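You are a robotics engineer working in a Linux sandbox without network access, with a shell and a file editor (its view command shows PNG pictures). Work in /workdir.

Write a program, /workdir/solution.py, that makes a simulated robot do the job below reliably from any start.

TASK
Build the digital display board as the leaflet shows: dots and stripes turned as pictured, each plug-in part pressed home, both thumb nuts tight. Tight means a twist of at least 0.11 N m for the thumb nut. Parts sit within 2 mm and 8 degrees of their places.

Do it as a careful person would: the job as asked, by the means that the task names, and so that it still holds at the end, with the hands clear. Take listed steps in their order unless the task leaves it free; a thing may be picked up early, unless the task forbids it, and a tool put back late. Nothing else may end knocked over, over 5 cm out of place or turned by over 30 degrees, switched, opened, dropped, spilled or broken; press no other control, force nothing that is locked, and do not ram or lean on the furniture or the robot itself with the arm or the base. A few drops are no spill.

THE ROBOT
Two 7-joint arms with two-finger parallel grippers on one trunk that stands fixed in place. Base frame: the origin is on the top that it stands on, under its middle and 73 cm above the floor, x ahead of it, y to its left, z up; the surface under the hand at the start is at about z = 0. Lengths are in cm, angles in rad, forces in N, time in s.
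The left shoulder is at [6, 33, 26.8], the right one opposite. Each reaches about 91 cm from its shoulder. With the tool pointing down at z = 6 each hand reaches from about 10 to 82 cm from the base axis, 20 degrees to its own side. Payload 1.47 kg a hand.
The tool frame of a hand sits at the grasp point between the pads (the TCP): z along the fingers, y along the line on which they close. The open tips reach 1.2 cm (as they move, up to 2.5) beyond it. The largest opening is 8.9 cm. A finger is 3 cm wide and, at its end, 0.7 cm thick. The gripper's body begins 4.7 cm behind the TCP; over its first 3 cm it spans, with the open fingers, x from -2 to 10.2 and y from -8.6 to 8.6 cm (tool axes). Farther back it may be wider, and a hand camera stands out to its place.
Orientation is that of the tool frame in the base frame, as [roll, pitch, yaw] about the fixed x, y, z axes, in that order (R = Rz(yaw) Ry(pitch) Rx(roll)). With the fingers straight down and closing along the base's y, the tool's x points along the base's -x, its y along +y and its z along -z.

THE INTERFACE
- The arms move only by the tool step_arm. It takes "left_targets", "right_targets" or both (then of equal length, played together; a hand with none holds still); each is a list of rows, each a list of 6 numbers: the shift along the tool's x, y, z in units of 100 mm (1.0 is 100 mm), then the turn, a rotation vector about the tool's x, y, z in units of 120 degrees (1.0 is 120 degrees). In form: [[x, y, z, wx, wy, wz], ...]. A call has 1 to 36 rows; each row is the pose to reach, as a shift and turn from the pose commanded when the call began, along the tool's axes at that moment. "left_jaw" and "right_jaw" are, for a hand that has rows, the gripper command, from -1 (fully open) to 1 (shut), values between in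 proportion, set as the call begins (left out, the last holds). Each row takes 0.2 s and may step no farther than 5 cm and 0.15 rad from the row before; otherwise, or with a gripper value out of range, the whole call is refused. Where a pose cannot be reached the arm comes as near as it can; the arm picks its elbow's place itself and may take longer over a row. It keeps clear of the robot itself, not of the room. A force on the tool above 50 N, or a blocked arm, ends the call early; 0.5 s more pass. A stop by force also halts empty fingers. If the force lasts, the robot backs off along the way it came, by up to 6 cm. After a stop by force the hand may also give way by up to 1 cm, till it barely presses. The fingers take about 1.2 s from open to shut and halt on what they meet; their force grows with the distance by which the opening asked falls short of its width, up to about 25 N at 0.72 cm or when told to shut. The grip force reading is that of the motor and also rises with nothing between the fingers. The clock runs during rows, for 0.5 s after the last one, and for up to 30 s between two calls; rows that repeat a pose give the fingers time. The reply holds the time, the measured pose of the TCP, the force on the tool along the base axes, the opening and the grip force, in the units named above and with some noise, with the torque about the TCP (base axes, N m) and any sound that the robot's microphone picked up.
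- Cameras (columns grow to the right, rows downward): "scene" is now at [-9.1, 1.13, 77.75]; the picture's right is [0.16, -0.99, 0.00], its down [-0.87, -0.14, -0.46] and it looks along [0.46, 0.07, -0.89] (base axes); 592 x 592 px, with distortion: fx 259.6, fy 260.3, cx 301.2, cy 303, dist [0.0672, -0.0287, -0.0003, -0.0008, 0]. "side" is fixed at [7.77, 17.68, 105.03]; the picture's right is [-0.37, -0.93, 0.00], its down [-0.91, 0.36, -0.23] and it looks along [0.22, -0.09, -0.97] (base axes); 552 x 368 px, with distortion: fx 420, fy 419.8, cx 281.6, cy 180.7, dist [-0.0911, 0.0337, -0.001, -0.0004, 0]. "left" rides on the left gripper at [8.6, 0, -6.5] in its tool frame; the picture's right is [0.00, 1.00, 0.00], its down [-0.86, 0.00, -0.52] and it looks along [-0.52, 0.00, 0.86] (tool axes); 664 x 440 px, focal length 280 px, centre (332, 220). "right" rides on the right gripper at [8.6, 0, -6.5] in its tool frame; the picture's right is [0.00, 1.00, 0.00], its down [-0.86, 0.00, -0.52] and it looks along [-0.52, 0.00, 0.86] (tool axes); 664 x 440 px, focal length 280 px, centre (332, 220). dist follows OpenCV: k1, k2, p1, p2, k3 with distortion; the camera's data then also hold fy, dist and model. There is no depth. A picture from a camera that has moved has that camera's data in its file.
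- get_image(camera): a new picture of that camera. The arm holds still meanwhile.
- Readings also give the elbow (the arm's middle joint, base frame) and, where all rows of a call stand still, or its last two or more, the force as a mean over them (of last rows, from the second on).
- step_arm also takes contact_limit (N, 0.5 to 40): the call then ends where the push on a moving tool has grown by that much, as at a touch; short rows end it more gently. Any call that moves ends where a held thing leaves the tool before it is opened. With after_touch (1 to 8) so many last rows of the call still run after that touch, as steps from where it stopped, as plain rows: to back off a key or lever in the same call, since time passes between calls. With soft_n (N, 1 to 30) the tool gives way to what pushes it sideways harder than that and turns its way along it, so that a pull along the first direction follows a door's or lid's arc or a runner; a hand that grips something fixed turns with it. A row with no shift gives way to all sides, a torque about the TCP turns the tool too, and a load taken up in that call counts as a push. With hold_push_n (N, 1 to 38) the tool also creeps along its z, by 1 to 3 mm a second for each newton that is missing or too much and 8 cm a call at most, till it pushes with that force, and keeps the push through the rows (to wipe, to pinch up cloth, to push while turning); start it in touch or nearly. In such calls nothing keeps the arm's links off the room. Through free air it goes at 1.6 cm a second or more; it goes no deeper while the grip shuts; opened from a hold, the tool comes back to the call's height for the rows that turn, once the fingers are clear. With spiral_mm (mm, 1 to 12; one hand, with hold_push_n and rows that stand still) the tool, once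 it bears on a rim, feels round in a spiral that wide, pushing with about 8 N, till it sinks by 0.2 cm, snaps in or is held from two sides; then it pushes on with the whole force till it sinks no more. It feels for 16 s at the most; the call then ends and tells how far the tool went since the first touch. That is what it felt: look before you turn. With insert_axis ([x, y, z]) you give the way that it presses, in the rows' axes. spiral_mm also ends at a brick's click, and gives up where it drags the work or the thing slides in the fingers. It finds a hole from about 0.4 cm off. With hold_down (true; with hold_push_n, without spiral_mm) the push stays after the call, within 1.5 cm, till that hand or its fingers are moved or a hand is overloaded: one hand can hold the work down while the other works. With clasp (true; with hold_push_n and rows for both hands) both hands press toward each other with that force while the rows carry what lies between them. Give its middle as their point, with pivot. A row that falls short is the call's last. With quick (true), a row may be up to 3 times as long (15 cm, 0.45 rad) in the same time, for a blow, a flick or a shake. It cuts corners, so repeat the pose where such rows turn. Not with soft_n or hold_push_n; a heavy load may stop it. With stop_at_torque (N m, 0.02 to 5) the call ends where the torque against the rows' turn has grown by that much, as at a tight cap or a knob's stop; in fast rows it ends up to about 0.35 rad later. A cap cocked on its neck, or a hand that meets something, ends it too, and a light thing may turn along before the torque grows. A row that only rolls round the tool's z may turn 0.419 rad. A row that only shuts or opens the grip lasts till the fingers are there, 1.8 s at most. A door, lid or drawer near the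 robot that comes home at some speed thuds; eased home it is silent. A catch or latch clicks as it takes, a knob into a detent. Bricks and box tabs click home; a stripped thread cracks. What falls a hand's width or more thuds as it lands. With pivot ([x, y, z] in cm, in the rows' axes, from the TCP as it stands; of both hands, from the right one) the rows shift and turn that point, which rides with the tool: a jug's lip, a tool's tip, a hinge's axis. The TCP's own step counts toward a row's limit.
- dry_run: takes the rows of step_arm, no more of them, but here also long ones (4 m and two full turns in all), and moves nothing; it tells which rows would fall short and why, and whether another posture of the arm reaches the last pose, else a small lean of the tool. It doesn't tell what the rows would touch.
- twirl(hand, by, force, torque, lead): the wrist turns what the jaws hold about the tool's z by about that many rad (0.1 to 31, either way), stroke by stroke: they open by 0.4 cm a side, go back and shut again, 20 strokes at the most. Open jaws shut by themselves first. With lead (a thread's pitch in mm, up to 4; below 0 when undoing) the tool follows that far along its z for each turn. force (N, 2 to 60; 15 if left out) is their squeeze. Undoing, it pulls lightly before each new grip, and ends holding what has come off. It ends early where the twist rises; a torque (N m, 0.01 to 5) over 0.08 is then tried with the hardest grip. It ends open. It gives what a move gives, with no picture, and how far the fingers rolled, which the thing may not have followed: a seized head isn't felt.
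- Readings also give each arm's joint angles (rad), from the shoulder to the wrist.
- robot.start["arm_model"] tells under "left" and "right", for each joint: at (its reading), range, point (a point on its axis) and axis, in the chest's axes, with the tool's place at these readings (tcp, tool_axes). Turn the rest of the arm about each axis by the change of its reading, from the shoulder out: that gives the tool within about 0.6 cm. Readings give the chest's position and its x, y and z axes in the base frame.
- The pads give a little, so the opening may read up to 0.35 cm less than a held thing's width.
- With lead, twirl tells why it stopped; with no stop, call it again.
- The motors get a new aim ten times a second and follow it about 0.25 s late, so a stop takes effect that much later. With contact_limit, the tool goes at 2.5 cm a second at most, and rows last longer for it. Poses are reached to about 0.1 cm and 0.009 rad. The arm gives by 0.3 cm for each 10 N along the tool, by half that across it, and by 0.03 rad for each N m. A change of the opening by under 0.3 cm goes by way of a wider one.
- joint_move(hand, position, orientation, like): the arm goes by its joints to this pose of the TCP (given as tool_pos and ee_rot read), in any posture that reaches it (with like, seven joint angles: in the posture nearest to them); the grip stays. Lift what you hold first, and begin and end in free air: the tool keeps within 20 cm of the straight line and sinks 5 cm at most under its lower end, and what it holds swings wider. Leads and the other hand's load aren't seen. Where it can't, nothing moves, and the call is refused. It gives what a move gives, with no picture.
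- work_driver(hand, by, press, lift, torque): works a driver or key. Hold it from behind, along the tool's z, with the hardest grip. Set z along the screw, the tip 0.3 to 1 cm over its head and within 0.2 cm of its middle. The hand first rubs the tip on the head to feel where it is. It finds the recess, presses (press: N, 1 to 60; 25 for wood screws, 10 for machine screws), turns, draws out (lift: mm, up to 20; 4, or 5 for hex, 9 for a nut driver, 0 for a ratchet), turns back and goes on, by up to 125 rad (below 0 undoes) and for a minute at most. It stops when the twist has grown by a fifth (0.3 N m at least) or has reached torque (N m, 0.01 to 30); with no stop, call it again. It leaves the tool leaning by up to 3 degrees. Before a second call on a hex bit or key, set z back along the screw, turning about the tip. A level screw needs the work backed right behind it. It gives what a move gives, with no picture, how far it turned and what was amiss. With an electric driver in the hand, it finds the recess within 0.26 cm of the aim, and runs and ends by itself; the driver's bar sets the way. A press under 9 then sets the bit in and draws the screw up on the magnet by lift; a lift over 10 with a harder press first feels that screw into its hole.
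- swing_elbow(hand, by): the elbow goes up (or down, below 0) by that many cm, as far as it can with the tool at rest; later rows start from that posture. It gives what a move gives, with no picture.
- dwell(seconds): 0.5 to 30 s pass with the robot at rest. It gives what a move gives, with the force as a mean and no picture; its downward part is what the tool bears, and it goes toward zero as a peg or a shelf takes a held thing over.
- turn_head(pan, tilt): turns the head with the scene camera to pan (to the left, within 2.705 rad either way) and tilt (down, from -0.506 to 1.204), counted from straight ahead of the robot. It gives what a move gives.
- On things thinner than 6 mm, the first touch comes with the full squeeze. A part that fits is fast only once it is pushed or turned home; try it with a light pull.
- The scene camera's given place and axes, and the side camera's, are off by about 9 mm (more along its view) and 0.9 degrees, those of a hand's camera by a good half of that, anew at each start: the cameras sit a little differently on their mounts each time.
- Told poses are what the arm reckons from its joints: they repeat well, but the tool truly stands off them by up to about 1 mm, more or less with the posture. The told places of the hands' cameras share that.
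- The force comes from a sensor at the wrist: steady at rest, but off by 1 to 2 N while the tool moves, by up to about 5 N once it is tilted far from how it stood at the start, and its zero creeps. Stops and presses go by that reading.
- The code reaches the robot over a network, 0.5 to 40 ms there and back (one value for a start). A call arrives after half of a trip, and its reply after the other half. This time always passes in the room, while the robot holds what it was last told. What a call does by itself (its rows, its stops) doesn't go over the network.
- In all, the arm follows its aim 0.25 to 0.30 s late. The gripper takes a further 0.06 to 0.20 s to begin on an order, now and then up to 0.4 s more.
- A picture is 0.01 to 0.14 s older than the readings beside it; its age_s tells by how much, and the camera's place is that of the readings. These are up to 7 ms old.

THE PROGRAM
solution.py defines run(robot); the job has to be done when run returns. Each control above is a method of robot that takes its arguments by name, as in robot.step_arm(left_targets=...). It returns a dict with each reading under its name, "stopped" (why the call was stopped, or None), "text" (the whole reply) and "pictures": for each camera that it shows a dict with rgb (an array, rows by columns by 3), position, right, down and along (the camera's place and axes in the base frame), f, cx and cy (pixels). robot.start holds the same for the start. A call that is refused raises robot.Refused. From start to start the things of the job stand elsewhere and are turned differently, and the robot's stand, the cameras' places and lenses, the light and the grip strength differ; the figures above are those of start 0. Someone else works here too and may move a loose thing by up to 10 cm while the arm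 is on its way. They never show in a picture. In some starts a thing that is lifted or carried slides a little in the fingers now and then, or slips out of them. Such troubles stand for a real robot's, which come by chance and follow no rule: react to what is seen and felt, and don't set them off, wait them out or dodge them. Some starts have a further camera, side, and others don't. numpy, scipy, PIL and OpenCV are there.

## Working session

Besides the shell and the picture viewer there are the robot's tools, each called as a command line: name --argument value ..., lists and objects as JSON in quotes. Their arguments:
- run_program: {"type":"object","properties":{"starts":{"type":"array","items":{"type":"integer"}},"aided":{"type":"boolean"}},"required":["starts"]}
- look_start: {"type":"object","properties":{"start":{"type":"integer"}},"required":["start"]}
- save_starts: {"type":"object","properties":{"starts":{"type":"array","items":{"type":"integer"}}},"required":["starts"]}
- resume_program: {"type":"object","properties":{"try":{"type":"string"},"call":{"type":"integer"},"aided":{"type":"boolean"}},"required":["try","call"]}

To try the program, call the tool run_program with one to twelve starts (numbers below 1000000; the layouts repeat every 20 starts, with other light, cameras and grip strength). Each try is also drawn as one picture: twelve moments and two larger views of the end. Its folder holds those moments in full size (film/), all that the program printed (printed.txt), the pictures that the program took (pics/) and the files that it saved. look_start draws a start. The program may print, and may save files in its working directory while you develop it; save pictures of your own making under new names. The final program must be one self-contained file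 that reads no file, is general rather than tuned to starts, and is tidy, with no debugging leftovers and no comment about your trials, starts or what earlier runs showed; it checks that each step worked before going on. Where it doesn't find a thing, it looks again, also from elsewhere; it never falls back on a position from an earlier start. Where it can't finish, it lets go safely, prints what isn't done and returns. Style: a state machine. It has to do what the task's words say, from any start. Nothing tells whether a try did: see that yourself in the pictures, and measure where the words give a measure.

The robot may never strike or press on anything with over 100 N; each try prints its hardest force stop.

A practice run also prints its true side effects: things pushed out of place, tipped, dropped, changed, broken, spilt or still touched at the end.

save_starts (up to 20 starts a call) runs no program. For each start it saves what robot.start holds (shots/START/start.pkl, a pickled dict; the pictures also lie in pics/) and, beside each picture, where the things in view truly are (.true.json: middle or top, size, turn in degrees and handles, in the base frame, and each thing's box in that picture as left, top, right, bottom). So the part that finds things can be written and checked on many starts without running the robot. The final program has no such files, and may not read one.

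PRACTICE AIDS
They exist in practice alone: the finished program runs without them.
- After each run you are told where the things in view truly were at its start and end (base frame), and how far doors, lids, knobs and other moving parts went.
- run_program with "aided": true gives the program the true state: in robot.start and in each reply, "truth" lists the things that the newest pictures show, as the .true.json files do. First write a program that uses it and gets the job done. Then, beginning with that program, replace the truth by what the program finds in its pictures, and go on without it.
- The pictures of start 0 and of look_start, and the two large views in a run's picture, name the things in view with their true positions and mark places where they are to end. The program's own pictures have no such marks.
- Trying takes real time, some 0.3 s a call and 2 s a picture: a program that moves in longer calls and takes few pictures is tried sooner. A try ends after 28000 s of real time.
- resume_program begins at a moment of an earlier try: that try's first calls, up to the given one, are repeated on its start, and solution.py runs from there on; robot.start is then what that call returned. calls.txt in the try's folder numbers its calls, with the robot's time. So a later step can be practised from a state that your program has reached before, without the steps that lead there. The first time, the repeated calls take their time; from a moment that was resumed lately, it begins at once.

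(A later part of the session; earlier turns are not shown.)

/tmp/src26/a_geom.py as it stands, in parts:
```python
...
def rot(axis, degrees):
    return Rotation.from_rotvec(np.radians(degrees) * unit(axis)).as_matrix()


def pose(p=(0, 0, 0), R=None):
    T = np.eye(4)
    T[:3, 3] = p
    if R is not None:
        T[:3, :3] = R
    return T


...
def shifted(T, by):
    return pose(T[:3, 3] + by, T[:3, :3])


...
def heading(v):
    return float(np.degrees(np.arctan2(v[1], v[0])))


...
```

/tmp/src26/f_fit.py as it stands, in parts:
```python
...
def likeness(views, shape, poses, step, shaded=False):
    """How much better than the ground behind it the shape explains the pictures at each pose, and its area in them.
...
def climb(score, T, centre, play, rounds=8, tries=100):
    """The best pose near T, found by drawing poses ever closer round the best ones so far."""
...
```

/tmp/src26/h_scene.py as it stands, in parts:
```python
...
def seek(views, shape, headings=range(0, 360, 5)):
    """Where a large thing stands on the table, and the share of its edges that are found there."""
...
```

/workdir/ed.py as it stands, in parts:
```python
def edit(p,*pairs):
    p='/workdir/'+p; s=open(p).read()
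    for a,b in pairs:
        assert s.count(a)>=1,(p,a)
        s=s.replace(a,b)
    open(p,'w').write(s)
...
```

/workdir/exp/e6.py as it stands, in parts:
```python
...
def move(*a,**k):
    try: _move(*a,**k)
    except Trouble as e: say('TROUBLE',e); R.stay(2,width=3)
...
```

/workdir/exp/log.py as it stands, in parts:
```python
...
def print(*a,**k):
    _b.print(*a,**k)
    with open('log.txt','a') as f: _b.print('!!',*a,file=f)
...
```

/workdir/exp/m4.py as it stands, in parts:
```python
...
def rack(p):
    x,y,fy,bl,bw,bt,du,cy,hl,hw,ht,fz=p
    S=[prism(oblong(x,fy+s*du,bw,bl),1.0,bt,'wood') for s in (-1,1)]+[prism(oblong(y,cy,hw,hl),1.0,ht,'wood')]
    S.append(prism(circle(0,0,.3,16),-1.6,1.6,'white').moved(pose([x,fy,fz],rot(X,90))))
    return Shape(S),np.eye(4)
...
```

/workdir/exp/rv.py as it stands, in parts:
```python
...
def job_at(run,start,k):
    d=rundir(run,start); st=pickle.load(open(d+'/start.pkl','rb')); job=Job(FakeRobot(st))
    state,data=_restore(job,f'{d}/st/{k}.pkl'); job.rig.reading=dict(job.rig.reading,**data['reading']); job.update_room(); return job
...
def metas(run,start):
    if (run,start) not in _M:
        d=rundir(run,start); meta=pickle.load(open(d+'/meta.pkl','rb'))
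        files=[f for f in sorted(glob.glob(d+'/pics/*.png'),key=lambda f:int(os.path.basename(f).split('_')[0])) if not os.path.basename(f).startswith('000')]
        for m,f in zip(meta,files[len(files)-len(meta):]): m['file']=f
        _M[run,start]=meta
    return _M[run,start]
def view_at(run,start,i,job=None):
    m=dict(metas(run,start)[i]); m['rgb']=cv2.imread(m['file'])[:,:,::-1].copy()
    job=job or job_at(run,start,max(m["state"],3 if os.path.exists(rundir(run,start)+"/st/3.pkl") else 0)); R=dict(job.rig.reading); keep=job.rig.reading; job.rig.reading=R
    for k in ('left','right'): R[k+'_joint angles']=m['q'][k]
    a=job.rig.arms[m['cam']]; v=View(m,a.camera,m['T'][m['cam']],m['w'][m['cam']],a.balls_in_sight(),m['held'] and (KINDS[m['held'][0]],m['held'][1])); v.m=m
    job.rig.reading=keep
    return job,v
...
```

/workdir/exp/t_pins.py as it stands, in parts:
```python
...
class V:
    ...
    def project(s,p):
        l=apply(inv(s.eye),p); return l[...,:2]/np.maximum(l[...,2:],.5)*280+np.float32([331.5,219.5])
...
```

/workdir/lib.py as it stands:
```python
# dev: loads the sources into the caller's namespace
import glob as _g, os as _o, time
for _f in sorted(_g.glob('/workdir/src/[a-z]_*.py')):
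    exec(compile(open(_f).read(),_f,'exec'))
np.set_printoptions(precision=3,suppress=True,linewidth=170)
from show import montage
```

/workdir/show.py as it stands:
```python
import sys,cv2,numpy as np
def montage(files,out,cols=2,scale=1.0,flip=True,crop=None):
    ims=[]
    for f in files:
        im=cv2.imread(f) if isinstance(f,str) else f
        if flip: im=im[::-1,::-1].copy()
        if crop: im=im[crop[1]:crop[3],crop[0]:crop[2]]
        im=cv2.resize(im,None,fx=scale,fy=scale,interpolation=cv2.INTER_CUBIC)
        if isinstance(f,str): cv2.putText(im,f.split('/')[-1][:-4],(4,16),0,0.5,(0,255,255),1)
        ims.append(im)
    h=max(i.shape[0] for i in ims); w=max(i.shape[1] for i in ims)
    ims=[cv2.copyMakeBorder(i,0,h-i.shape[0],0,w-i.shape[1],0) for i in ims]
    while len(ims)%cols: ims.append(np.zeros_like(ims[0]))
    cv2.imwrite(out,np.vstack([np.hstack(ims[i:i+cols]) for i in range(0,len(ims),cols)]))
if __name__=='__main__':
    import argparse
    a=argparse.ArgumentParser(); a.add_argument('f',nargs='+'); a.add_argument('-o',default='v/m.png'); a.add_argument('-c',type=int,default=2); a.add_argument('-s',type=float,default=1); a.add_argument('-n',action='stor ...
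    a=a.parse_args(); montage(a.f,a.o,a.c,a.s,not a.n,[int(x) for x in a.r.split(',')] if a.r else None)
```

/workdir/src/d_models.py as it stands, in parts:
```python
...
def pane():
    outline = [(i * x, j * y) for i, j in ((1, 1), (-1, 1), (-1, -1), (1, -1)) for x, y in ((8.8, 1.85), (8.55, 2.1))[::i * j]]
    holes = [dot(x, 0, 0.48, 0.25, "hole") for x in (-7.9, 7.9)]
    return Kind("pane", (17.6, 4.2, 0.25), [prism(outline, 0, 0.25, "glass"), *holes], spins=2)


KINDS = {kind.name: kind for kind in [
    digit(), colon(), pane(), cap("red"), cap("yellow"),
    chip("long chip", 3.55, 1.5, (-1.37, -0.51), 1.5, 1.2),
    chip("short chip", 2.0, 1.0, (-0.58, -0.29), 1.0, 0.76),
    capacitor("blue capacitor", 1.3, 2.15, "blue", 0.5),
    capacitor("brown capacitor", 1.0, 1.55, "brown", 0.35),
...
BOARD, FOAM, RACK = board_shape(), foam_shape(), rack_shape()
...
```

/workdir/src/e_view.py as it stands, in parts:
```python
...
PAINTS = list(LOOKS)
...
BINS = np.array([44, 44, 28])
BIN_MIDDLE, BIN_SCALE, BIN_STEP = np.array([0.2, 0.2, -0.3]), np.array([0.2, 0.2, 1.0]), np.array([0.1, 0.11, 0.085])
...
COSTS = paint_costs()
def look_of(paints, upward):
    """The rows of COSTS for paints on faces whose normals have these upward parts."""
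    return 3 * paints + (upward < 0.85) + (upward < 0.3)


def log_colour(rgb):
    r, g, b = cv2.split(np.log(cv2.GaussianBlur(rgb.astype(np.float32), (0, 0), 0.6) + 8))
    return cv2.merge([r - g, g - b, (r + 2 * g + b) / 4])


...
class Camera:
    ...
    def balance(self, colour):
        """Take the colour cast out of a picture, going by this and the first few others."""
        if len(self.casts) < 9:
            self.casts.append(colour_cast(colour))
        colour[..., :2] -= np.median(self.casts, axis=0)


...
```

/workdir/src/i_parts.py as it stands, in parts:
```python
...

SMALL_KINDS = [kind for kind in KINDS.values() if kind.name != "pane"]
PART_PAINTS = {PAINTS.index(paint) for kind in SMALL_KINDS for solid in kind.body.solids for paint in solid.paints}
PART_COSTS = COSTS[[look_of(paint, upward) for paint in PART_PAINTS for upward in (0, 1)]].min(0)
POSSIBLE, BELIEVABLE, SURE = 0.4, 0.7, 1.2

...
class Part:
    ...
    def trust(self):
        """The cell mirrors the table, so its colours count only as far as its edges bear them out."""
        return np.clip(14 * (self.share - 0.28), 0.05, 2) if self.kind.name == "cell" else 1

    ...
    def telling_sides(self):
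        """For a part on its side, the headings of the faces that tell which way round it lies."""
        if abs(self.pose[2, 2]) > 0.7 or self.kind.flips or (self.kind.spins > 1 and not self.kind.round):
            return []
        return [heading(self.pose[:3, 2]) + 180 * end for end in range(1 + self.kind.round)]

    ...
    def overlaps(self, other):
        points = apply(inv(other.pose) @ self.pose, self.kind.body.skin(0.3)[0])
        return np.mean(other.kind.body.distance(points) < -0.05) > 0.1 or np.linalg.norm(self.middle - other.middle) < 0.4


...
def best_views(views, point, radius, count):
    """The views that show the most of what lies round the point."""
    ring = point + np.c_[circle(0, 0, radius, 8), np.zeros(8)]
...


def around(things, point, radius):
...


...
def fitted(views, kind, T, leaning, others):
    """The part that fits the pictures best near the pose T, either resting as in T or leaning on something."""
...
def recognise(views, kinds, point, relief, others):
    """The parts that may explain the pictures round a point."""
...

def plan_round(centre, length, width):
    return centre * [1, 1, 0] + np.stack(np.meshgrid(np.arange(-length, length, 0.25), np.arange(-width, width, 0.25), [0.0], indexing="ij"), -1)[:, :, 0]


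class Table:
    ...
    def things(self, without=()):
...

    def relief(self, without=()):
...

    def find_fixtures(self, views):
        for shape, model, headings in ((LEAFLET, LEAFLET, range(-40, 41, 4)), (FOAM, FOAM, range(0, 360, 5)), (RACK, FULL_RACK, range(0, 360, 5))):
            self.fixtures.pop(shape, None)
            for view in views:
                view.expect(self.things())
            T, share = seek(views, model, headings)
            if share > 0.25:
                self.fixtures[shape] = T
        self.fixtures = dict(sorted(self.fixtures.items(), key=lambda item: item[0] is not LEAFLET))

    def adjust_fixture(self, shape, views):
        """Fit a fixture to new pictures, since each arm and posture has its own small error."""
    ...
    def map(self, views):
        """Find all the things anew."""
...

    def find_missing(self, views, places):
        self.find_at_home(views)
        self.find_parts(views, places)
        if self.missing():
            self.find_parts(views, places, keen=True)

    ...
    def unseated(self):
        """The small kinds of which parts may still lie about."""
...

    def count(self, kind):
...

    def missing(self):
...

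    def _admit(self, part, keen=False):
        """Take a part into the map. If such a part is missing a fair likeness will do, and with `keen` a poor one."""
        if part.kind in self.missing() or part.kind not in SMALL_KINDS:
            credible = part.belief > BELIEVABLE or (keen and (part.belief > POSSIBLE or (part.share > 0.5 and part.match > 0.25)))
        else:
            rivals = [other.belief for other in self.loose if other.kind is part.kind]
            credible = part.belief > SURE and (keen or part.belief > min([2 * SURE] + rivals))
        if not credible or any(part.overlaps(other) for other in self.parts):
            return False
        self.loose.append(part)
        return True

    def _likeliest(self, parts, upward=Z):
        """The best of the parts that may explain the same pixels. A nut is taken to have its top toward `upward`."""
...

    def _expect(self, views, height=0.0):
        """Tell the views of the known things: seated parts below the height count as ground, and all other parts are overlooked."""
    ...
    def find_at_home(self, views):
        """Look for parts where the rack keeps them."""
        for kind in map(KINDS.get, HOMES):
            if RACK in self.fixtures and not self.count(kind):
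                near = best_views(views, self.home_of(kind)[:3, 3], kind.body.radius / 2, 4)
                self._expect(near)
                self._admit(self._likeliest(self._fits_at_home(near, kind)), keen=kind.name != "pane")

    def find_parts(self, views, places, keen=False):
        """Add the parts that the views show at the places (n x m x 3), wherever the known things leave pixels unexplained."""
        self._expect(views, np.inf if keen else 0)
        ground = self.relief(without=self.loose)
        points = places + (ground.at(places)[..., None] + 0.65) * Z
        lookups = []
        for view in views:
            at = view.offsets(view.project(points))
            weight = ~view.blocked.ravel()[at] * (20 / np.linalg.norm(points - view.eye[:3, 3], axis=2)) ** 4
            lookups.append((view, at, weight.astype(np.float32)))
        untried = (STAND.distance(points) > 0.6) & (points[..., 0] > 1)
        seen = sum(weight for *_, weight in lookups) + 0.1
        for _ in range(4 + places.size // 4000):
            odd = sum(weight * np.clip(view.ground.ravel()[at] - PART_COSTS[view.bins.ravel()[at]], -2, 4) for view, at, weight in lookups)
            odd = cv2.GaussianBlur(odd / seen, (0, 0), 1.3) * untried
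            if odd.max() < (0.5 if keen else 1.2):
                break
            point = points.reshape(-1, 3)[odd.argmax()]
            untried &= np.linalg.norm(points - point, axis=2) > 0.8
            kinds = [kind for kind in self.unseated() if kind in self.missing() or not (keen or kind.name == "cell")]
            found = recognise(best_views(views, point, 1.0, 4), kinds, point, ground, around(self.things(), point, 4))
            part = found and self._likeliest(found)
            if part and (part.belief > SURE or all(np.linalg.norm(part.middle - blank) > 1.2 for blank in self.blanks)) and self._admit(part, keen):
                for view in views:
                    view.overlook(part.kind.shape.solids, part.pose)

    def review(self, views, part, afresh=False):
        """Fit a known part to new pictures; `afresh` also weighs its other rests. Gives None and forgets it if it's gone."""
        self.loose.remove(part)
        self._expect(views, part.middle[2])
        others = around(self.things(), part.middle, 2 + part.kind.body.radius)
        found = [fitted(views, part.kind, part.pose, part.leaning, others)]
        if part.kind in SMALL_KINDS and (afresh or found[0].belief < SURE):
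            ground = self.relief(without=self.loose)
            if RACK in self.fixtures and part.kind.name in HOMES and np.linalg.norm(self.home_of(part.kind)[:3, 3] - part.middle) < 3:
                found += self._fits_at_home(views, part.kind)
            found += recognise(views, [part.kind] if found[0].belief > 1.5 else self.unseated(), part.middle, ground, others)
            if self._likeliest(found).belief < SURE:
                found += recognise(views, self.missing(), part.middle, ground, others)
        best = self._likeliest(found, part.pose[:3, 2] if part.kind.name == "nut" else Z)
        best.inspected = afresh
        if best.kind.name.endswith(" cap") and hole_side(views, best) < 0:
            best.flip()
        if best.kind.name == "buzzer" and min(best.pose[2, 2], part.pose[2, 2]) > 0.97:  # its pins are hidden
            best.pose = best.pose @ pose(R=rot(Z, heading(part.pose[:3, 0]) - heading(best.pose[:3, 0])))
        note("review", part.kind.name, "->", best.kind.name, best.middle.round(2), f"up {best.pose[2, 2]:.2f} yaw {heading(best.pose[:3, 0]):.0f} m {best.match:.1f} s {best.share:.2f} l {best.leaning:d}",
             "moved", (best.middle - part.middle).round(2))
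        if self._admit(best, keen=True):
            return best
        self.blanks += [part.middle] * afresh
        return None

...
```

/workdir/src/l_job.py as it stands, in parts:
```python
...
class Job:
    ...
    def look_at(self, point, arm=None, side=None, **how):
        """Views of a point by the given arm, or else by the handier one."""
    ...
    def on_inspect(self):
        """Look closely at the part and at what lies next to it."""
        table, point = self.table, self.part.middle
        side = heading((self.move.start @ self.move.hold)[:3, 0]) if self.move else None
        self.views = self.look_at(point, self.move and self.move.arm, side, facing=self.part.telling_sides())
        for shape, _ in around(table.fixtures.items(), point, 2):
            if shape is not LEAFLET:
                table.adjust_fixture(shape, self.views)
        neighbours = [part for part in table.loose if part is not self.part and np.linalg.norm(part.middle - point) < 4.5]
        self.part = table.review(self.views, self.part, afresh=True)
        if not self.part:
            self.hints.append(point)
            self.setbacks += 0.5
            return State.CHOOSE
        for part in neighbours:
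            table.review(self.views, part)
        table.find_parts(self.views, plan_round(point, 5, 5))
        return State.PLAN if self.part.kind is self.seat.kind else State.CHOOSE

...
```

View /workdir/runs/046_start400/film.png

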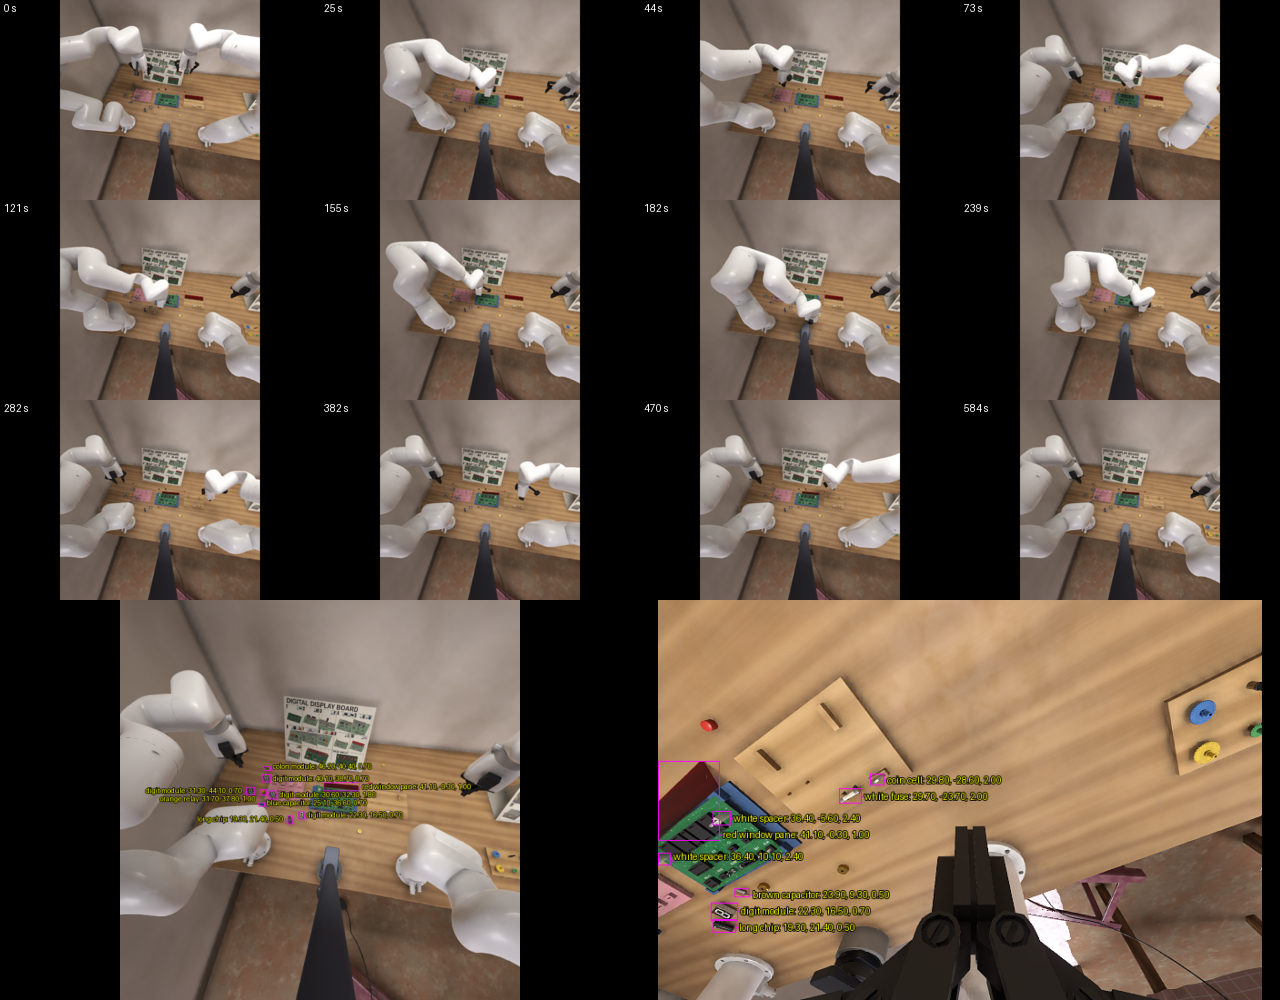

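```bash
cd /workdir && awk '/PICK pane/{f=1} f' runs/046_start400/log.txt | cut -c1-190 | head -44; grep -h "slipped" runs/0{3[4-9],4[0-6]}_start*/log.txt | sort | uniq -c | sort -rn
```

```text
[21] call 103 PICK pane left cost 1.1 w 4.2 gap 0.45 90/0/0 > 90/0/0 seats=True at [ 38.8 -23.3   2. ]
   #104 214 st l22 jaw=-0.15 p=[39.29,-22.79,7.21] F=[0.4,-0.1,0.3] w=5.05   
   #105 215 st l3 jaw=-0.15 p=[38.82,-23.31,7.21] F=[0.3,0.1,0.3] w=5.05   
   #106 216 st l3 lim=6 p=[38.85,-23.32,6.42] F=[0.4,0.0,0.4] w=5.05   
   #107 218 st l3  p=[38.85,-23.32,6.43] F=[0.3,0.1,0.3] w=5.05   
   #108 pic 32 left e=[ 0.01 -0.06  0.07] [-2 -1 -6]
  . track [0.   0.05 0.  ] m 4.3 s 0.76
   #109 220 st l10 lim=4 p=[38.84,-23.16,4.13] F=[0.3,0.0,0.5] w=5.05   
   #110 222 st l2 jaw=1.0 p=[38.85,-23.17,4.12] F=[0.2,0.1,0.6] w=4.21   
[22] call 110 LIFT pane 
   #111 224 st l7  p=[38.84,-23.23,6.63] F=[0.1,0.1,-0.1] w=4.21   
[23] call 111 SEAT pane 
   #112 227 st l13  p=[36.3,2.23,10.68] F=[0.2,0.4,-0.1] w=0.0 row 12: the held thing left the tool  
!! pane: the part slipped out of the fingers
[24] call 112 RECOVER pane 
   #113 229 dw l0 sec=1.5 p=[36.35,2.13,10.82] F=[0.3,0.0,0.2] w=0.0   
   #114 231 st l7  p=[23.59,-11.19,11.08] F=[0.2,0.2,0.3] w=0.0   
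   #115 239 st l36 lim=2 p=[23.61,-11.15,5.01] F=[0.4,0.2,0.4] w=0.0   
   #116 244 st l23 lim=2 p=[23.58,-11.16,2.82] F=[0.3,0.0,0.4] w=0.0   
   #117 245 st l1  p=[23.72,-11.36,2.95] F=[0.4,0.1,0.3] w=0.0   
   #118 247 st l2 jaw=0.1 p=[23.71,-11.36,2.94] F=[0.2,0.0,0.3] w=4.0   
   #119 249 st l5  p=[23.7,-11.3,5.47] F=[0.3,-0.1,0.4] w=4.0   
   #120 250 st l2 jaw=0.0 p=[23.7,-11.31,5.47] F=[0.3,-0.1,0.3] w=4.4   
   #121 251 st l4  p=[23.7,-11.3,6.94] F=[0.3,0.0,0.2] w=4.4   
   #122 252 st l2  p=[23.69,-11.27,11.01] F=[0.4,0.1,0.2] w=4.4   
[25] call 122 CHOOSE pane 
[26] call 122 SEARCH pane 
   #123 254 jo l0 dq=0.02 p=[36.76,5.97,18.81] F=[0.4,0.0,0.4] w=4.4   
   #124 256 jo l0 dq=0.02 p=[37.93,24.97,23.79] F=[0.3,0.1,0.6] w=4.4   
   #125 257 jo l0 dq=0.00 p=[29.93,38.94,25.97] F=[0.2,0.2,0.5] w=4.4   
   #126 259 jo r0 dq=0.01 p=[30.96,-30.9,20.81] F=[-0.2,0.5,0.4] w=0.0   
   #127 261 jo r0 dq=0.04 p=[26.71,-20.22,16.16] F=[0.4,0.7,1.2] w=0.0   
   #128 263 jo r0 dq=0.01 p=[17.56,-12.95,11.78] F=[1.2,0.4,1.1] w=0.0   
   #129 264 st r3 jaw=1.0 p=[17.6,-12.95,11.8] F=[1.2,0.3,1.0] w=0.0   
   #130 pic 33 right e=[ 0.03  0.01 -0.04] [-1  1  1]
   #131 265 st r4  p=[22.1,-5.2,11.89] F=[0.4,0.1,0.7] w=0.0   
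   #132 pic 34 right e=[ 0.03 -0.03  0.05] [-3  2  0]
[27] call 132 CHOOSE pane 
[28] call 132 SEARCH pane 
   #133 268 st r4 jaw=1.0 p=[30.15,0.62,11.87] F=[1.1,0.4,0.9] w=0.0   
   #134 pic 35 right e=[-0.02  0.05  0.03] [ 3 -4 -1]
   #135 269 st r4  p=[34.61,8.38,11.86] F=[0.7,0.5,1.0] w=0.0   
   #136 pic 36 right e=[-0.06  0.02  0.02] [ 1 -1 -3]
[29] call 136 CHOOSE pane 
      4 !! left nut: the part slipped out of the fingers
      3 !! right nut: the part slipped out of the fingers
      2 !! relay: the part slipped out of the fingers
      2 !! digit 4: the part slipped out of the fingers
      2 !! digit 1: the part slipped out of the fingers
      2 !! brown capacitor: the part slipped out of the fingers
      1 !! red cap: the part slipped out of the fingers
      1 !! pane: the part slipped out of the fingers
      1 !! long chip: the part slipped out of the fingers
      1 !! fuse: the part slipped out of the fingers
      1 !! digit 3: the part slipped out of the fingers
```

```bash
cd /workdir && awk '/\[30\] call/{f=1} /\[37\] call/{f=0} f' runs/046_start407/log.txt | cut -c1-170; cat exp/see.py
```

```text
[30] call 185 SEAT left nut 
   #186 335 st r3  p=[13.92,-45.31,10.88] F=[-0.2,-0.7,-1.2] w=1.79   
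   #187 336 jo r0 dq=0.02 p=[23.64,-41.82,12.35] F=[0.0,-0.4,-1.0] w=1.79   
   #188 338 jo r0 dq=0.01 p=[30.65,-32.52,12.98] F=[-0.3,-0.6,-0.3] w=1.79   
   #189 339 jo r0 dq=0.09 p=[32.13,-19.41,12.48] F=[0.3,-0.2,-0.6] w=1.79   
   #190 340 jo r0 dq=0.04 p=[26.37,-5.75,10.93] F=[0.3,-0.5,0.6] w=1.79   
   #191 342 st r3  p=[26.41,-5.87,7.78] F=[0.5,-0.3,0.3] w=1.79   
   #192 343 st r2 lim=6 p=[26.42,-5.84,7.35] F=[0.3,-0.3,0.5] w=1.79   
!! drop on pane
   #193 344 st r3 jaw=0.33 p=[26.42,-5.77,7.38] F=[0.5,-0.2,0.1] w=3.0   
   #194 345 st r1  p=[26.38,-5.83,10.4] F=[0.0,-0.2,0.2] w=3.0   
   #195 347 st r3 jaw=1.0 p=[26.39,-5.83,10.39] F=[0.4,-0.4,0.0] w=0.0   
   #196 348 st r1  p=[26.39,-5.83,10.39] F=[0.3,-0.1,0.1] w=0.0   
!! left nut: the part slipped out of the fingers
[31] call 196 RECOVER left nut 
   #197 350 dw r0 sec=1.5 p=[26.39,-5.83,10.39] F=[0.3,-0.1,0.2] w=0.0   
   #198 355 st r21  p=[34.03,-8.02,10.96] F=[-0.4,-0.4,-0.3] w=0.0   
   #199 362 st r36 lim=2 p=[34.0,-8.02,4.85] F=[-0.1,-0.1,-0.1] w=0.0   
   #200 367 st r21 lim=2 p=[34.04,-7.99,2.76] F=[-0.1,-0.1,0.0] w=0.0   
   #201 369 st r2 jaw=0.1 p=[34.03,-7.99,2.76] F=[-0.3,0.0,-0.1] w=4.0   
   #202 371 st r5  p=[34.01,-7.97,5.25] F=[-0.1,-0.1,-0.3] w=4.0   
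   #203 372 st r2 jaw=0.0 p=[34.01,-7.97,5.25] F=[-0.2,-0.2,-0.3] w=4.39   
   #204 373 st r4  p=[34.01,-7.97,6.78] F=[0.1,0.0,-0.1] w=4.39   
   #205 374 st r2  p=[33.97,-8.01,11.01] F=[0.2,-0.2,-0.4] w=4.39   
[32] call 205 CHOOSE left nut 
[33] call 205 SEARCH left nut 
   #206 376 st r4 jaw=1.0 p=[38.47,-3.48,11.83] F=[0.1,0.3,0.0] w=0.0   
   #207 pic 39 right e=[-0.02 -0.01 -0.01] [ 0  0 -1]
   #208 377 st r4  p=[38.53,-12.46,11.89] F=[0.0,-0.1,-0.3] w=0.0   
   #209 pic 40 right e=[0.04 0.01 0.05] [ 1  0 -2]
[34] call 209 CHOOSE left nut 
[35] call 209 SEARCH left nut 
   #210 380 st r4 jaw=1.0 p=[30.82,-10.34,11.84] F=[0.7,0.0,0.2] w=0.0   
   #211 pic 41 right e=[-0.05 -0.01 -0.  ] [0 0 6]
   #212 382 st r4  p=[30.93,-1.34,11.79] F=[0.1,-0.4,-0.2] w=0.0   
   #213 pic 42 right e=[ 0.06 -0.01 -0.05] [-5  2  1]
[36] call 213 CHOOSE left nut 
from rv import *
import sys,argparse
a=argparse.ArgumentParser(); a.add_argument('p',nargs='+'); a.add_argument('-k',type=int,default=3); a.add_argument('-w',type=int,default=100); a.add_argument('-c',type=int,default=2); a.add_argument('-n',action='store_true'); a.add_argument('-g',type=float,default=.7); a.add_argument('-a')
a=a.parse_args(); ims=[]
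for p in a.p:
    run,start,i=map(int,p.split(':')); job,v=view_at(run,start,i)
    items=[t for t in job.table.things() if t[0] is not LEAFLET]+([(v.held[0].shape,v.tool@v.held[1])] if v.held else [])
    c=np.array([float(x) for x in a.a.split(',')]) if a.a else apply(v.tool@v.held[1],v.held[0].middle) if v.held else job.part.middle if job.part else apply(v.tool,[0,0,4])
    im=overlay(v,[] if a.n else items,a.k,c,a.w,a.g); cv2.putText(im,p,(4,16),0,.5,(0,255,255),1); ims.append(im)
montage(ims,'v/m.png',a.c,1,False)
```

```bash
cd /workdir && ./py exp/see.py 46:407:41 46:407:42 46:400:35 46:400:36 -w 160 -k 2 -a 32,-3,3 -n
```

```text
(no output)
```

View /workdir/v/m.png

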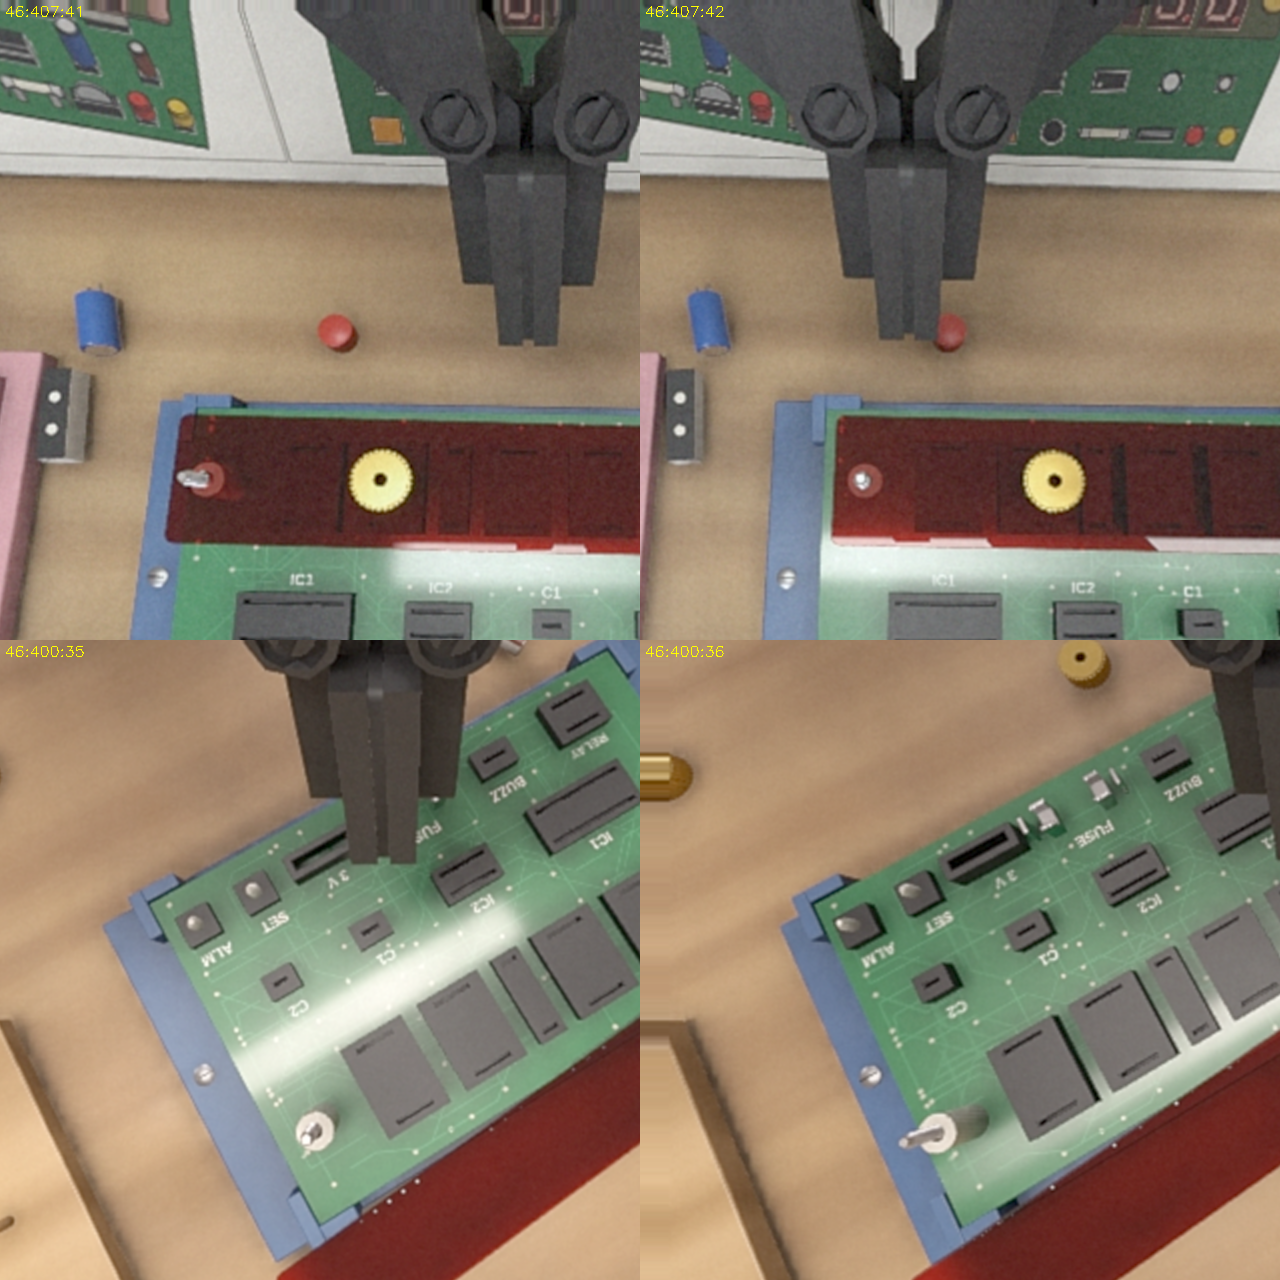

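```bash
cd /workdir && cat > /tmp/t.py <<'E'
from rv import *
job=job_at(46,407,35); tb=job.table
V=[view_at(46,407,i,job)[1] for i in (41,42)]
print('missing',[k.name for k in tb.missing()], [(p.kind.name,round(p.belief,1)) for p in tb.loose if p.belief<1.5 or p.kind.name in ('fuse','cell','nut')])
tb._expect(V,np.inf)
pt=np.array([26.4,-5.8,4.2]); g=tb.relief(without=tb.loose)
f=recognise(V,[KINDS['nut']],pt,g,around(tb.things(),pt,4))
for p in f: print(p.middle.round(2),round(p.pose[2,2],2),round(p.match,2),round(p.share,2),p.leaning)
for v in V:
    u=v.project(pt+[0.5,0,0]).round().astype(int); c=log_colour(v.rgb); v.camera.balance(c); b=v.colours[u[1],u[0]]
    print(v.rgb[u[1],u[0]],c[u[1],u[0]],[BIN_MIDDLE[i]+BIN_SCALE[i]*np.sinh((k+.5-BINS[i]/2)*BIN_STEP[i]) for i,k in enumerate(np.unravel_index(b,BINS))],COSTS[look_of(PAINTS.index('brass'),1),b],PART_COSTS[b],v.ground[u[1],u[0]])
job=job_at(46,407,49); print([(p.kind.name,p.middle.round(0).tolist(),round(p.match,1),round(p.share,2)) for p in job.table.loose if p.belief<1.5 or p.kind.name in ('fuse','cell','nut')], job.table.fixtures.get(RACK), job_at(46,407,35).table.fixtures.get(RACK))
E
./py /tmp/t.py
```

```text
missing ['nut'] [('fuse', np.float64(3.8)), ('cell', np.float64(2.1)), ('nut', np.float64(2.0))]
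[26.37 -5.77  3.86] 1.0 2.05 0.73 False
[26.36 -5.77  3.86] -1.0 2.05 0.73 False
[26.37 -5.77  3.99] 1.0 2.11 0.75 True
[26.37 -5.76  3.99] -1.0 2.12 0.75 True
[26.37 -5.77  3.98] 1.0 2.09 0.76 True
[233 215 118] [0.134 0.575 5.284] [np.float64(0.12856205411254562), np.float64(0.570223712711583), np.float64(0.4870194119868167)] -2.991612 -3.885922 -1.099
[225 198  95] [0.188 0.7   5.181] [np.float64(0.189995832812469), np.float64(0.672542054361658), np.float64(0.4870194119868167)] -2.062778 -4.054892 -1.099
[('fuse', [10.0, 39.0, 2.0], np.float64(2.8), np.float64(0.17)), ('fuse', [34.0, 23.0, -0.0], np.float64(0.8), np.float64(0.53)), ('fuse', [34.0, 15.0, -0.0], np.float64(0.3), np.float64(0.54))] None [[  0.011   1.      0.     28.268]
 [ -1.      0.011   0.    -36.436]
 [  0.      0.      1.      0.   ]
 [  0.      0.      0.      1.   ]]
```

```bash
cd /workdir && cat > /tmp/t.py <<'E'
import glob,re,collections
rows=[]
for f in sorted(glob.glob('runs/04[0126]_start*/log.txt')+glob.glob('runs/03[78]_start*/log.txt')):
    for l in open(f):
        m=re.match(r'  \. review (.*) -> (.*) \[(.*?)\] up .* m (-?[\d.]+) s ([\d.]+)',l)
        if m: rows.append((float(m[5]),float(m[4]),m[1],m[2],m[3],f[5:17]))
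rows.sort(); print(len(rows))
for r in rows[:32]: print(r)
E
python3 /tmp/t.py; grep -n "^STAND\|^POSTS\|FULL_RACK\|^RACK\|^FOAM\|^LEAFLET" -A2 src/d_models.py | head -50; sed -n 1,58p src/d_models.py
```

```text
766
(0.0, -7.3, 'digit', 'digit', '20.32 -4.8   0.98', '038_start303')
(0.0, -4.9, 'brown capacitor', 'brown capacitor', '17.34 18.67  0.5 ', '038_start317')
(0.0, -2.6, 'cell', 'cell', ' 30.93 -19.16  -2.26', '038_start317')
(0.0, -1.9, 'cell', 'cell', ' 27.29 -18.34   0.16', '038_start317')
(0.0, -0.5, 'cell', 'cell', ' 27.36 -23.62   0.16', '042_start412')
(0.0, 0.0, 'cell', 'cell', ' 28.19 -26.44   1.16', '042_start412')
(0.0, 0.4, 'cell', 'cell', ' 21.22 -34.84  -3.82', '038_start319')
(0.0, 1.8, 'cell', 'cell', ' 34.78 -20.77  -0.05', '038_start317')
(0.0, 1.9, 'cell', 'cell', ' 18.66 -36.57   0.49', '042_start412')
(0.01, -7.3, 'digit', 'digit', '44.26  2.73  0.98', '042_start418')
(0.01, -5.0, 'brown capacitor', 'brown capacitor', '33.55 26.57  0.49', '038_start302')
(0.01, -4.4, 'brown capacitor', 'brown capacitor', '20.44 31.61  0.5 ', '038_start315')
(0.01, -0.9, 'cell', 'cell', ' 26.84 -21.67  -0.97', '042_start412')
(0.01, -0.7, 'cell', 'cell', ' 26.48 -21.91  -0.97', '042_start412')
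(0.02, -6.6, 'digit', 'digit', '25.23 15.24  0.98', '042_start400')
(0.03, -4.1, 'brown capacitor', 'brown capacitor', ' 35.39 -21.02   0.49', '038_start307')
(0.03, -4.1, 'brown capacitor', 'brown capacitor', '34.5  34.45  0.49', '038_start302')
(0.05, -2.6, 'cell', 'cell', ' 26.14 -21.95   0.16', '042_start412')
(0.06, -2.7, 'cell', 'cell', ' 26.45 -22.01   0.16', '042_start412')
(0.08, -2.7, 'cell', 'cell', ' 26.22 -21.99   0.16', '042_start412')
(0.08, -0.2, 'digit', 'long chip', '33.76 34.16  0.75', '042_start401')
(0.09, -3.2, 'brown capacitor', 'brown capacitor', '32.7  26.91  0.49', '038_start302')
(0.1, -2.6, 'cell', 'cell', ' 25.81 -22.05   0.16', '042_start412')
(0.1, -1.9, 'cell', 'cell', ' 24.75 -21.91  -2.29', '042_start412')
(0.11, -2.5, 'cell', 'cell', ' 25.22 -21.97   0.16', '042_start412')
(0.12, -2.7, 'cell', 'cell', ' 26.75 -22.13   0.16', '042_start412')
(0.12, -2.6, 'cell', 'cell', ' 26.53 -22.55   0.16', '042_start412')
(0.12, -2.5, 'cell', 'cell', ' 25.51 -22.08   0.16', '042_start412')
(0.12, -2.5, 'cell', 'cell', ' 25.58 -22.07   0.16', '042_start412')
(0.12, -2.4, 'cell', 'cell', ' 25.4  -22.05   0.16', '042_start412')
(0.13, -2.7, 'cell', 'cell', ' 26.82 -22.17   0.16', '042_start412')
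(0.13, -2.5, 'cell', 'cell', ' 25.28 -22.02   0.16', '042_start412')
219:LEAFLET = Shape([prism([(0, 0), (22, 0), (22, 34), (20, 34)], -21, 21, "print").moved(pose(R=rot(X, 90)))], 0.5)
220:FULL_RACK = Shape(RACK.solids + [KINDS["pane"].solids[0].moved(HOMES["pane"])], 0.3)
221-
222-
--
224:POSTS = np.array([[0, 0, 0], [6, 33, 0], [6, -33, 0]])
225:STAND = Shape([disc(9.9, 5.5, "black", n=16), disc(7, 9, "black", n=12), block(20, 5.3, 2.6, "black", x=-2.7, z=8.1),
226-               disc(4, 75, "black", n=8).moved(pose([-0.5, 0, 10], rot(Y, -9))),
227-               *[disc(width, height, "paper", x=x, y=y, n=16) for x, y, _ in POSTS[1:] for width, height in ((9.6, 20), (12.8, 1.2))]], 0.3)

# ----------------------------------------------------------------------------
# The kit, the fixtures and the hand
# ----------------------------------------------------------------------------

PIN = 0.55
PCB_TOP, SOCKET_TOP, TIGHT_NUT = 1.6, 2.2, 3.55
STUDS = {"left": -7.9, "right": 7.9}
FULL_OPENING = 8.89


@dataclass(eq=False)
class Kind:
    """A sort of part. Its frame stands at its foot; a round body has its axis along z."""

    name: str
    size: tuple
    solids: list
    pins: list = ()
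    round: bool = False
    spins: int = 1
    flips: bool = False
    striped: bool = False
    dotted: bool = False  # its last solid is a dot that tells which way round it is

    def __post_init__(self):
        self.middle = np.array([0, 0, PIN * bool(self.pins) + self.size[2] / 2])
        self.half = np.array(self.size) / 2
        self.body = Shape(self.solids)
        self.shape = Shape(self.solids + list(self.pins))
        flips = [np.eye(3), rot(X, 180)][:1 + self.flips]
        self.same = [self.turned(rot(Z, 360 * i / self.spins) @ R) for i in range(self.spins) for R in flips]
        self.rests, self.firmness = self._rests()

    def turned(self, R):
        return pose(self.middle) @ pose(R=R) @ pose(-self.middle)

    def _rests(self):
        """The poses in which the part lies on a level surface with its middle above the origin, and how firmly."""
        rests, firmness = [], []
        corners = self.shape.corners - self.middle
        for facet in ConvexHull(corners).equations:
            up, height = -facet[:3], -facet[3]
            R = Rotation.align_vectors([Z], [up])[0].as_matrix()
            feet = (corners[corners @ up < 0.02 - height] @ R[:2].T).astype(np.float32)
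            margin = cv2.pointPolygonTest(cv2.convexHull(feet), (0, 0), True)
            if self.round and abs(up[2]) < 0.05:
                up, R, margin = Y, rot(X, 90), 0.3 * self.size[2]
            known = any(up @ (rest @ T)[2, :3] > 0.99 for rest in rests for T in self.same)
            if height < 2 and (margin > 0.145 * height or up[2] > 0.999) and not known:
                rests.append(pose(height * Z, R) @ pose(-self.middle))
                firmness.append(margin / height)
        return rests, firmness


def block(length, width, height, paint, top=None, x=0, y=0, z=0, **flags):
    return prism(oblong(x, y, length, width), z, z + height, paint, top, **flags)
```

```bash
cd /workdir && cat > /tmp/e.py <<'E'
from ed import *
edit('src/d_models.py',('*holes], spins=2)','*holes], spins=2, flips=True)'))
edit('src/i_parts.py',
('''PART_PAINTS = {PAINTS.index(paint) for kind in SMALL_KINDS for solid in kind.body.solids for paint in solid.paints}
PART_COSTS = COSTS[[look_of(paint, upward) for paint in PART_PAINTS for upward in (0, 1)]].min(0)
''',''),
('''SMALL_KINDS = [kind for kind in KINDS.values() if kind.name != "pane"]
''','''PANE = KINDS["pane"]
SMALL_KINDS = [kind for kind in KINDS.values() if kind is not PANE]
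'''),
('np.clip(14 * (self.share - 0.28), 0.05, 2)','np.clip(10 * (self.share - 0.3), 0.05, 2)'),
('''def plan_round(''','''def pane_fits(views, T, others):
    """Fits of the pane round about the pose T: flat on the table, and leaning on something."""
    flat = pose(T[:3, 3] * [1, 1, 0], rot(Z, heading(T[:3, 0])))
    raised, play = shifted(flat, 2 * Z), np.vstack([np.diag([0.5, 0.5, 1, 0.06, 0.06, 0.04]), np.r_[0, 0, 0, 0.3 * flat[:3, 0]]])
    raised = climb(lambda poses: likeness(views, PANE.body, poses, 0.5)[0], raised, raised[:3, 3], play, 12, 160)
    return [fitted(views, PANE, flat, False, others), fitted(views, PANE, raised, True, others)]


def plan_round('''),
('''            self.fixtures.pop(shape, None)
''','''            if shape in self.fixtures and self.adjust_fixture(shape, best_views(views, self.fixtures[shape][:3, 3], 6, 4)) > 0.25:
                continue
            self.fixtures.pop(shape, None)
'''),
('''        self.find_at_home(views)
        self.find_parts''','''        self.find_at_home(views)
        if not self.count(PANE):
            self.find_pane(views)
        self.find_parts'''),
('''        if not credible or any(''','''        if not credible or part.share < 0.22 or any('''),
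('''kind.name != "pane"
''','''kind is not PANE
'''),
('''keen=kind.name != "pane")
''','''keen=kind is not PANE)

    def find_pane(self, views):
        """Look for the pane away from the rack."""
        self._expect(views, np.inf)
        T = seek(views, PANE.body, range(0, 180, 5))[0]
        self._admit(self._likeliest(pane_fits(best_views(views, T[:3, 3], 5, 4), T, around(self.things(), T[:3, 3], 10))))
'''),
('''        for _ in range(4 + places.size // 4000):
            odd = sum(weight * np.clip(view.ground.ravel()[at] - PART_COSTS[view.bins.ravel()[at]], -2, 4) for view, at, weight in lookups)
''','''        for _ in range(4 + places.size // 4000):
            kinds = [kind for kind in self.unseated() if kind in self.missing() or not (keen or kind.name == "cell")]
            if not kinds:
                break
            paints = {PAINTS.index(paint) for kind in kinds for solid in kind.solids for paint in solid.paints}
            costs = COSTS[[look_of(paint, upward) for paint in paints for upward in (0, 1)]].min(0)
            odd = sum(weight * np.clip(view.ground.ravel()[at] - costs[view.bins.ravel()[at]], -2, 4) for view, at, weight in lookups)
'''),
('''            kinds = [kind for kind in self.unseated() if kind in self.missing() or not (keen or kind.name == "cell")]
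            found''','''            found'''),
('''        if part.kind in SMALL_KINDS and (afresh or found[0].belief < SURE):
''','''        if part.kind is PANE and (part.leaning or found[0].belief < SURE):
            found += pane_fits(views, part.pose, others)
        elif part.kind is not PANE and (afresh or found[0].belief < SURE):
'''),
('or part.kind not in SMALL_KINDS:','or part.kind is PANE:'))
edit('src/l_job.py',
('''        self.views = self.look_at(point, self.move and self.move.arm, side, facing=self.part.telling_sides())
''','''        try:
            self.views = self.look_at(point, self.move and self.move.arm, side, facing=self.part.telling_sides())
        except NoWay:
            if self.part.belief < SURE:
                table.loose.remove(self.part)
                table.blanks.append(point)
            self.part.inspected = True
            raise
'''))
E
./py /tmp/e.py; grep -n "class Shape" -A22 src/c_solid.py | head -40; cat > /tmp/t.py <<'E'
from rv import *
def show(tb,known): print([(p.kind.name,p.middle.round(2).tolist(),round(p.pose[2,2],2),round(heading(p.pose[:3,0])),round(p.match,1),round(p.share,2),p.leaning) for p in tb.loose if p not in known])
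job=job_at(46,407,35); tb=job.table; known=list(tb.loose)
V=[view_at(46,407,i,job)[1] for i in (41,42)]; t=time.time()
tb.find_missing(V,plan_round(np.array([26.4,-5.8,0]),14,14)); show(tb,known); print(time.time()-t)
for k,pics in ((26,(33,34)),(28,(35,36))):
    job=job_at(46,400,k); tb=job.table; known=list(tb.loose)
    V=[view_at(46,400,i,job)[1] for i in pics]; t=time.time()
    tb.find_missing(V,plan_round(job.hints[-1],14,14)); show(tb,known); print(time.time()-t)
for s,k in ((400,32),(407,48)):
    M=metas(46,s); k=[m['state'] for m in M if m['tag'].startswith('SURVEY')][0]
    job=job_at(46,s,k); tb=job.table; V=[view_at(46,s,i,job)[1] for i,m in enumerate(M) if m['state']==k]
    print([round(tb.adjust_fixture(sh,best_views(V,T[:3,3],6,4)),2) for sh,T in list(tb.fixtures.items())])
    t=time.time(); tb.map(V); print(len(tb.fixtures),len(tb.loose),time.time()-t); show(tb,[p for p in tb.loose if p.belief>1.5 and p.kind.name not in ('pane','nut')])
E
./py /tmp/t.py
```

```text
50:class Shape:
51-    """Solids with sample points along their edges and over their faces."""
52-
53-    def __init__(self, solids, step=0.1):
54-        self.solids = solids
55-        bodies = [s for s in solids if not s.flat]
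56-        self.corners = np.vstack([s.corners for s in bodies])
57-        self.centre = (self.corners.min(0) + self.corners.max(0)) / 2
58-        self.radius = np.linalg.norm(self.corners - self.centre, axis=1).max()
59-        self.step = step
60-        self.plane_normals = np.vstack([s.normals for s in bodies])
61-        self.plane_offsets = np.concatenate([s.offsets for s in bodies])
62-        self.first_plane = np.cumsum([0] + [len(s.faces) for s in bodies[:-1]])
63-        self._edges = None
64-        self._skins = {}
65-
66-    def distance(self, points):
67-        """A lower bound of the distance from points to the shape; below 0 inside it."""
68-        gaps = points @ self.plane_normals.T - self.plane_offsets
69-        return np.maximum.reduceat(gaps, self.first_plane, axis=-1).min(-1)
70-
71-    def hides(self, points, eye, grow=-0.005):
72-        """Which of the points the shape hides from the eye."""
[]
3.4639861583709717
[]
1.0571119785308838
[('pane', [41.13, -0.3, 0.93], np.float64(0.9), 93, np.float64(4.5), np.float64(0.9), True)]
4.510809421539307
[np.float64(0.67), np.float64(0.79), np.float64(0.65), np.float64(0.4)]
4 18 19.239736795425415
[('pane', [41.1, -0.29, 1.04], np.float64(0.9), 93, np.float64(3.4), np.float64(0.78), True), ('nut', [22.75, 4.7, 0.36], np.float64(1.0), 2, np.float64(3.8), np.float64(0.71), False), ('nut', [18.81, -11.14, 0.36], np.float64(1.0), 5, np.float64(3.5), np.float64(0.68), False)]
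[np.float64(0.62), np.float64(0.71), np.float64(0.6), np.float64(0.53)]
4 15 12.04276442527771
[]
```

```bash
cd /workdir && cat > /tmp/t.py <<'E'
from rv import *
import lib
job=job_at(46,407,35); tb=job.table; known=list(tb.loose)
V=[view_at(46,407,i,job)[1] for i in (41,42)]; t=time.time()
r=lib.recognise
def rec(views,kinds,point,*a):
    f=r(views,kinds,point,*a); print(point.round(1),len(kinds),[(p.kind.name,p.middle.round(2).tolist(),round(p.belief,1),[o.kind.name for o in tb.parts if p.overlaps(o)]) for p in f][:1]); return f
lib.recognise=rec
tb.find_missing(V,plan_round(np.array([26.4,-5.8,0]),14,14))
E
./py /tmp/t.py | cut -c1-150
```

```text
[23.6 -7.   2.2] 12 [('fuse', [23.79, -7.55, 1.9], np.float64(0.0), [])]
[18.4  4.2  0.6] 12 [('colon', [18.31, 4.26, 2.2], np.float64(0.1), [])]
[ 23.6 -10.    2.2] 12 [('fuse', [23.97, -9.07, 3.8], np.float64(0.2), [])]
[23.6 -8.   2.2] 12 [('fuse', [23.97, -8.39, 3.8], np.float64(0.3), [])]
[23.6 -2.   2.2] 12 [('fuse', [24.46, -1.48, 3.8], np.float64(0.0), [])]
[26.2 -6.   4.2] 1 [('nut', [26.36, -5.77, 3.86], np.float64(1.5), ['pane'])]
[ 24.2 -11.6   2.2] 1 []
[24.2 -9.6  2.2] 1 []
[26.6 -5.3  4.2] 1 [('nut', [26.36, -5.77, 3.86], np.float64(1.5), ['pane'])]
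[23.9 -6.8  2.2] 1 []
[23.9 -0.   2.2] 1 []
[ 23.9 -10.6   2.2] 1 []
[23.9 -1.   2.2] 1 []
[23.9  1.   2.2] 1 []
[ 24.2 -12.6   2.2] 1 []
[23.9 -8.6  2.2] 1 []
[ 24.4 -11.6   4.2] 1 []
[23.9 -2.3  2.2] 1 []
```

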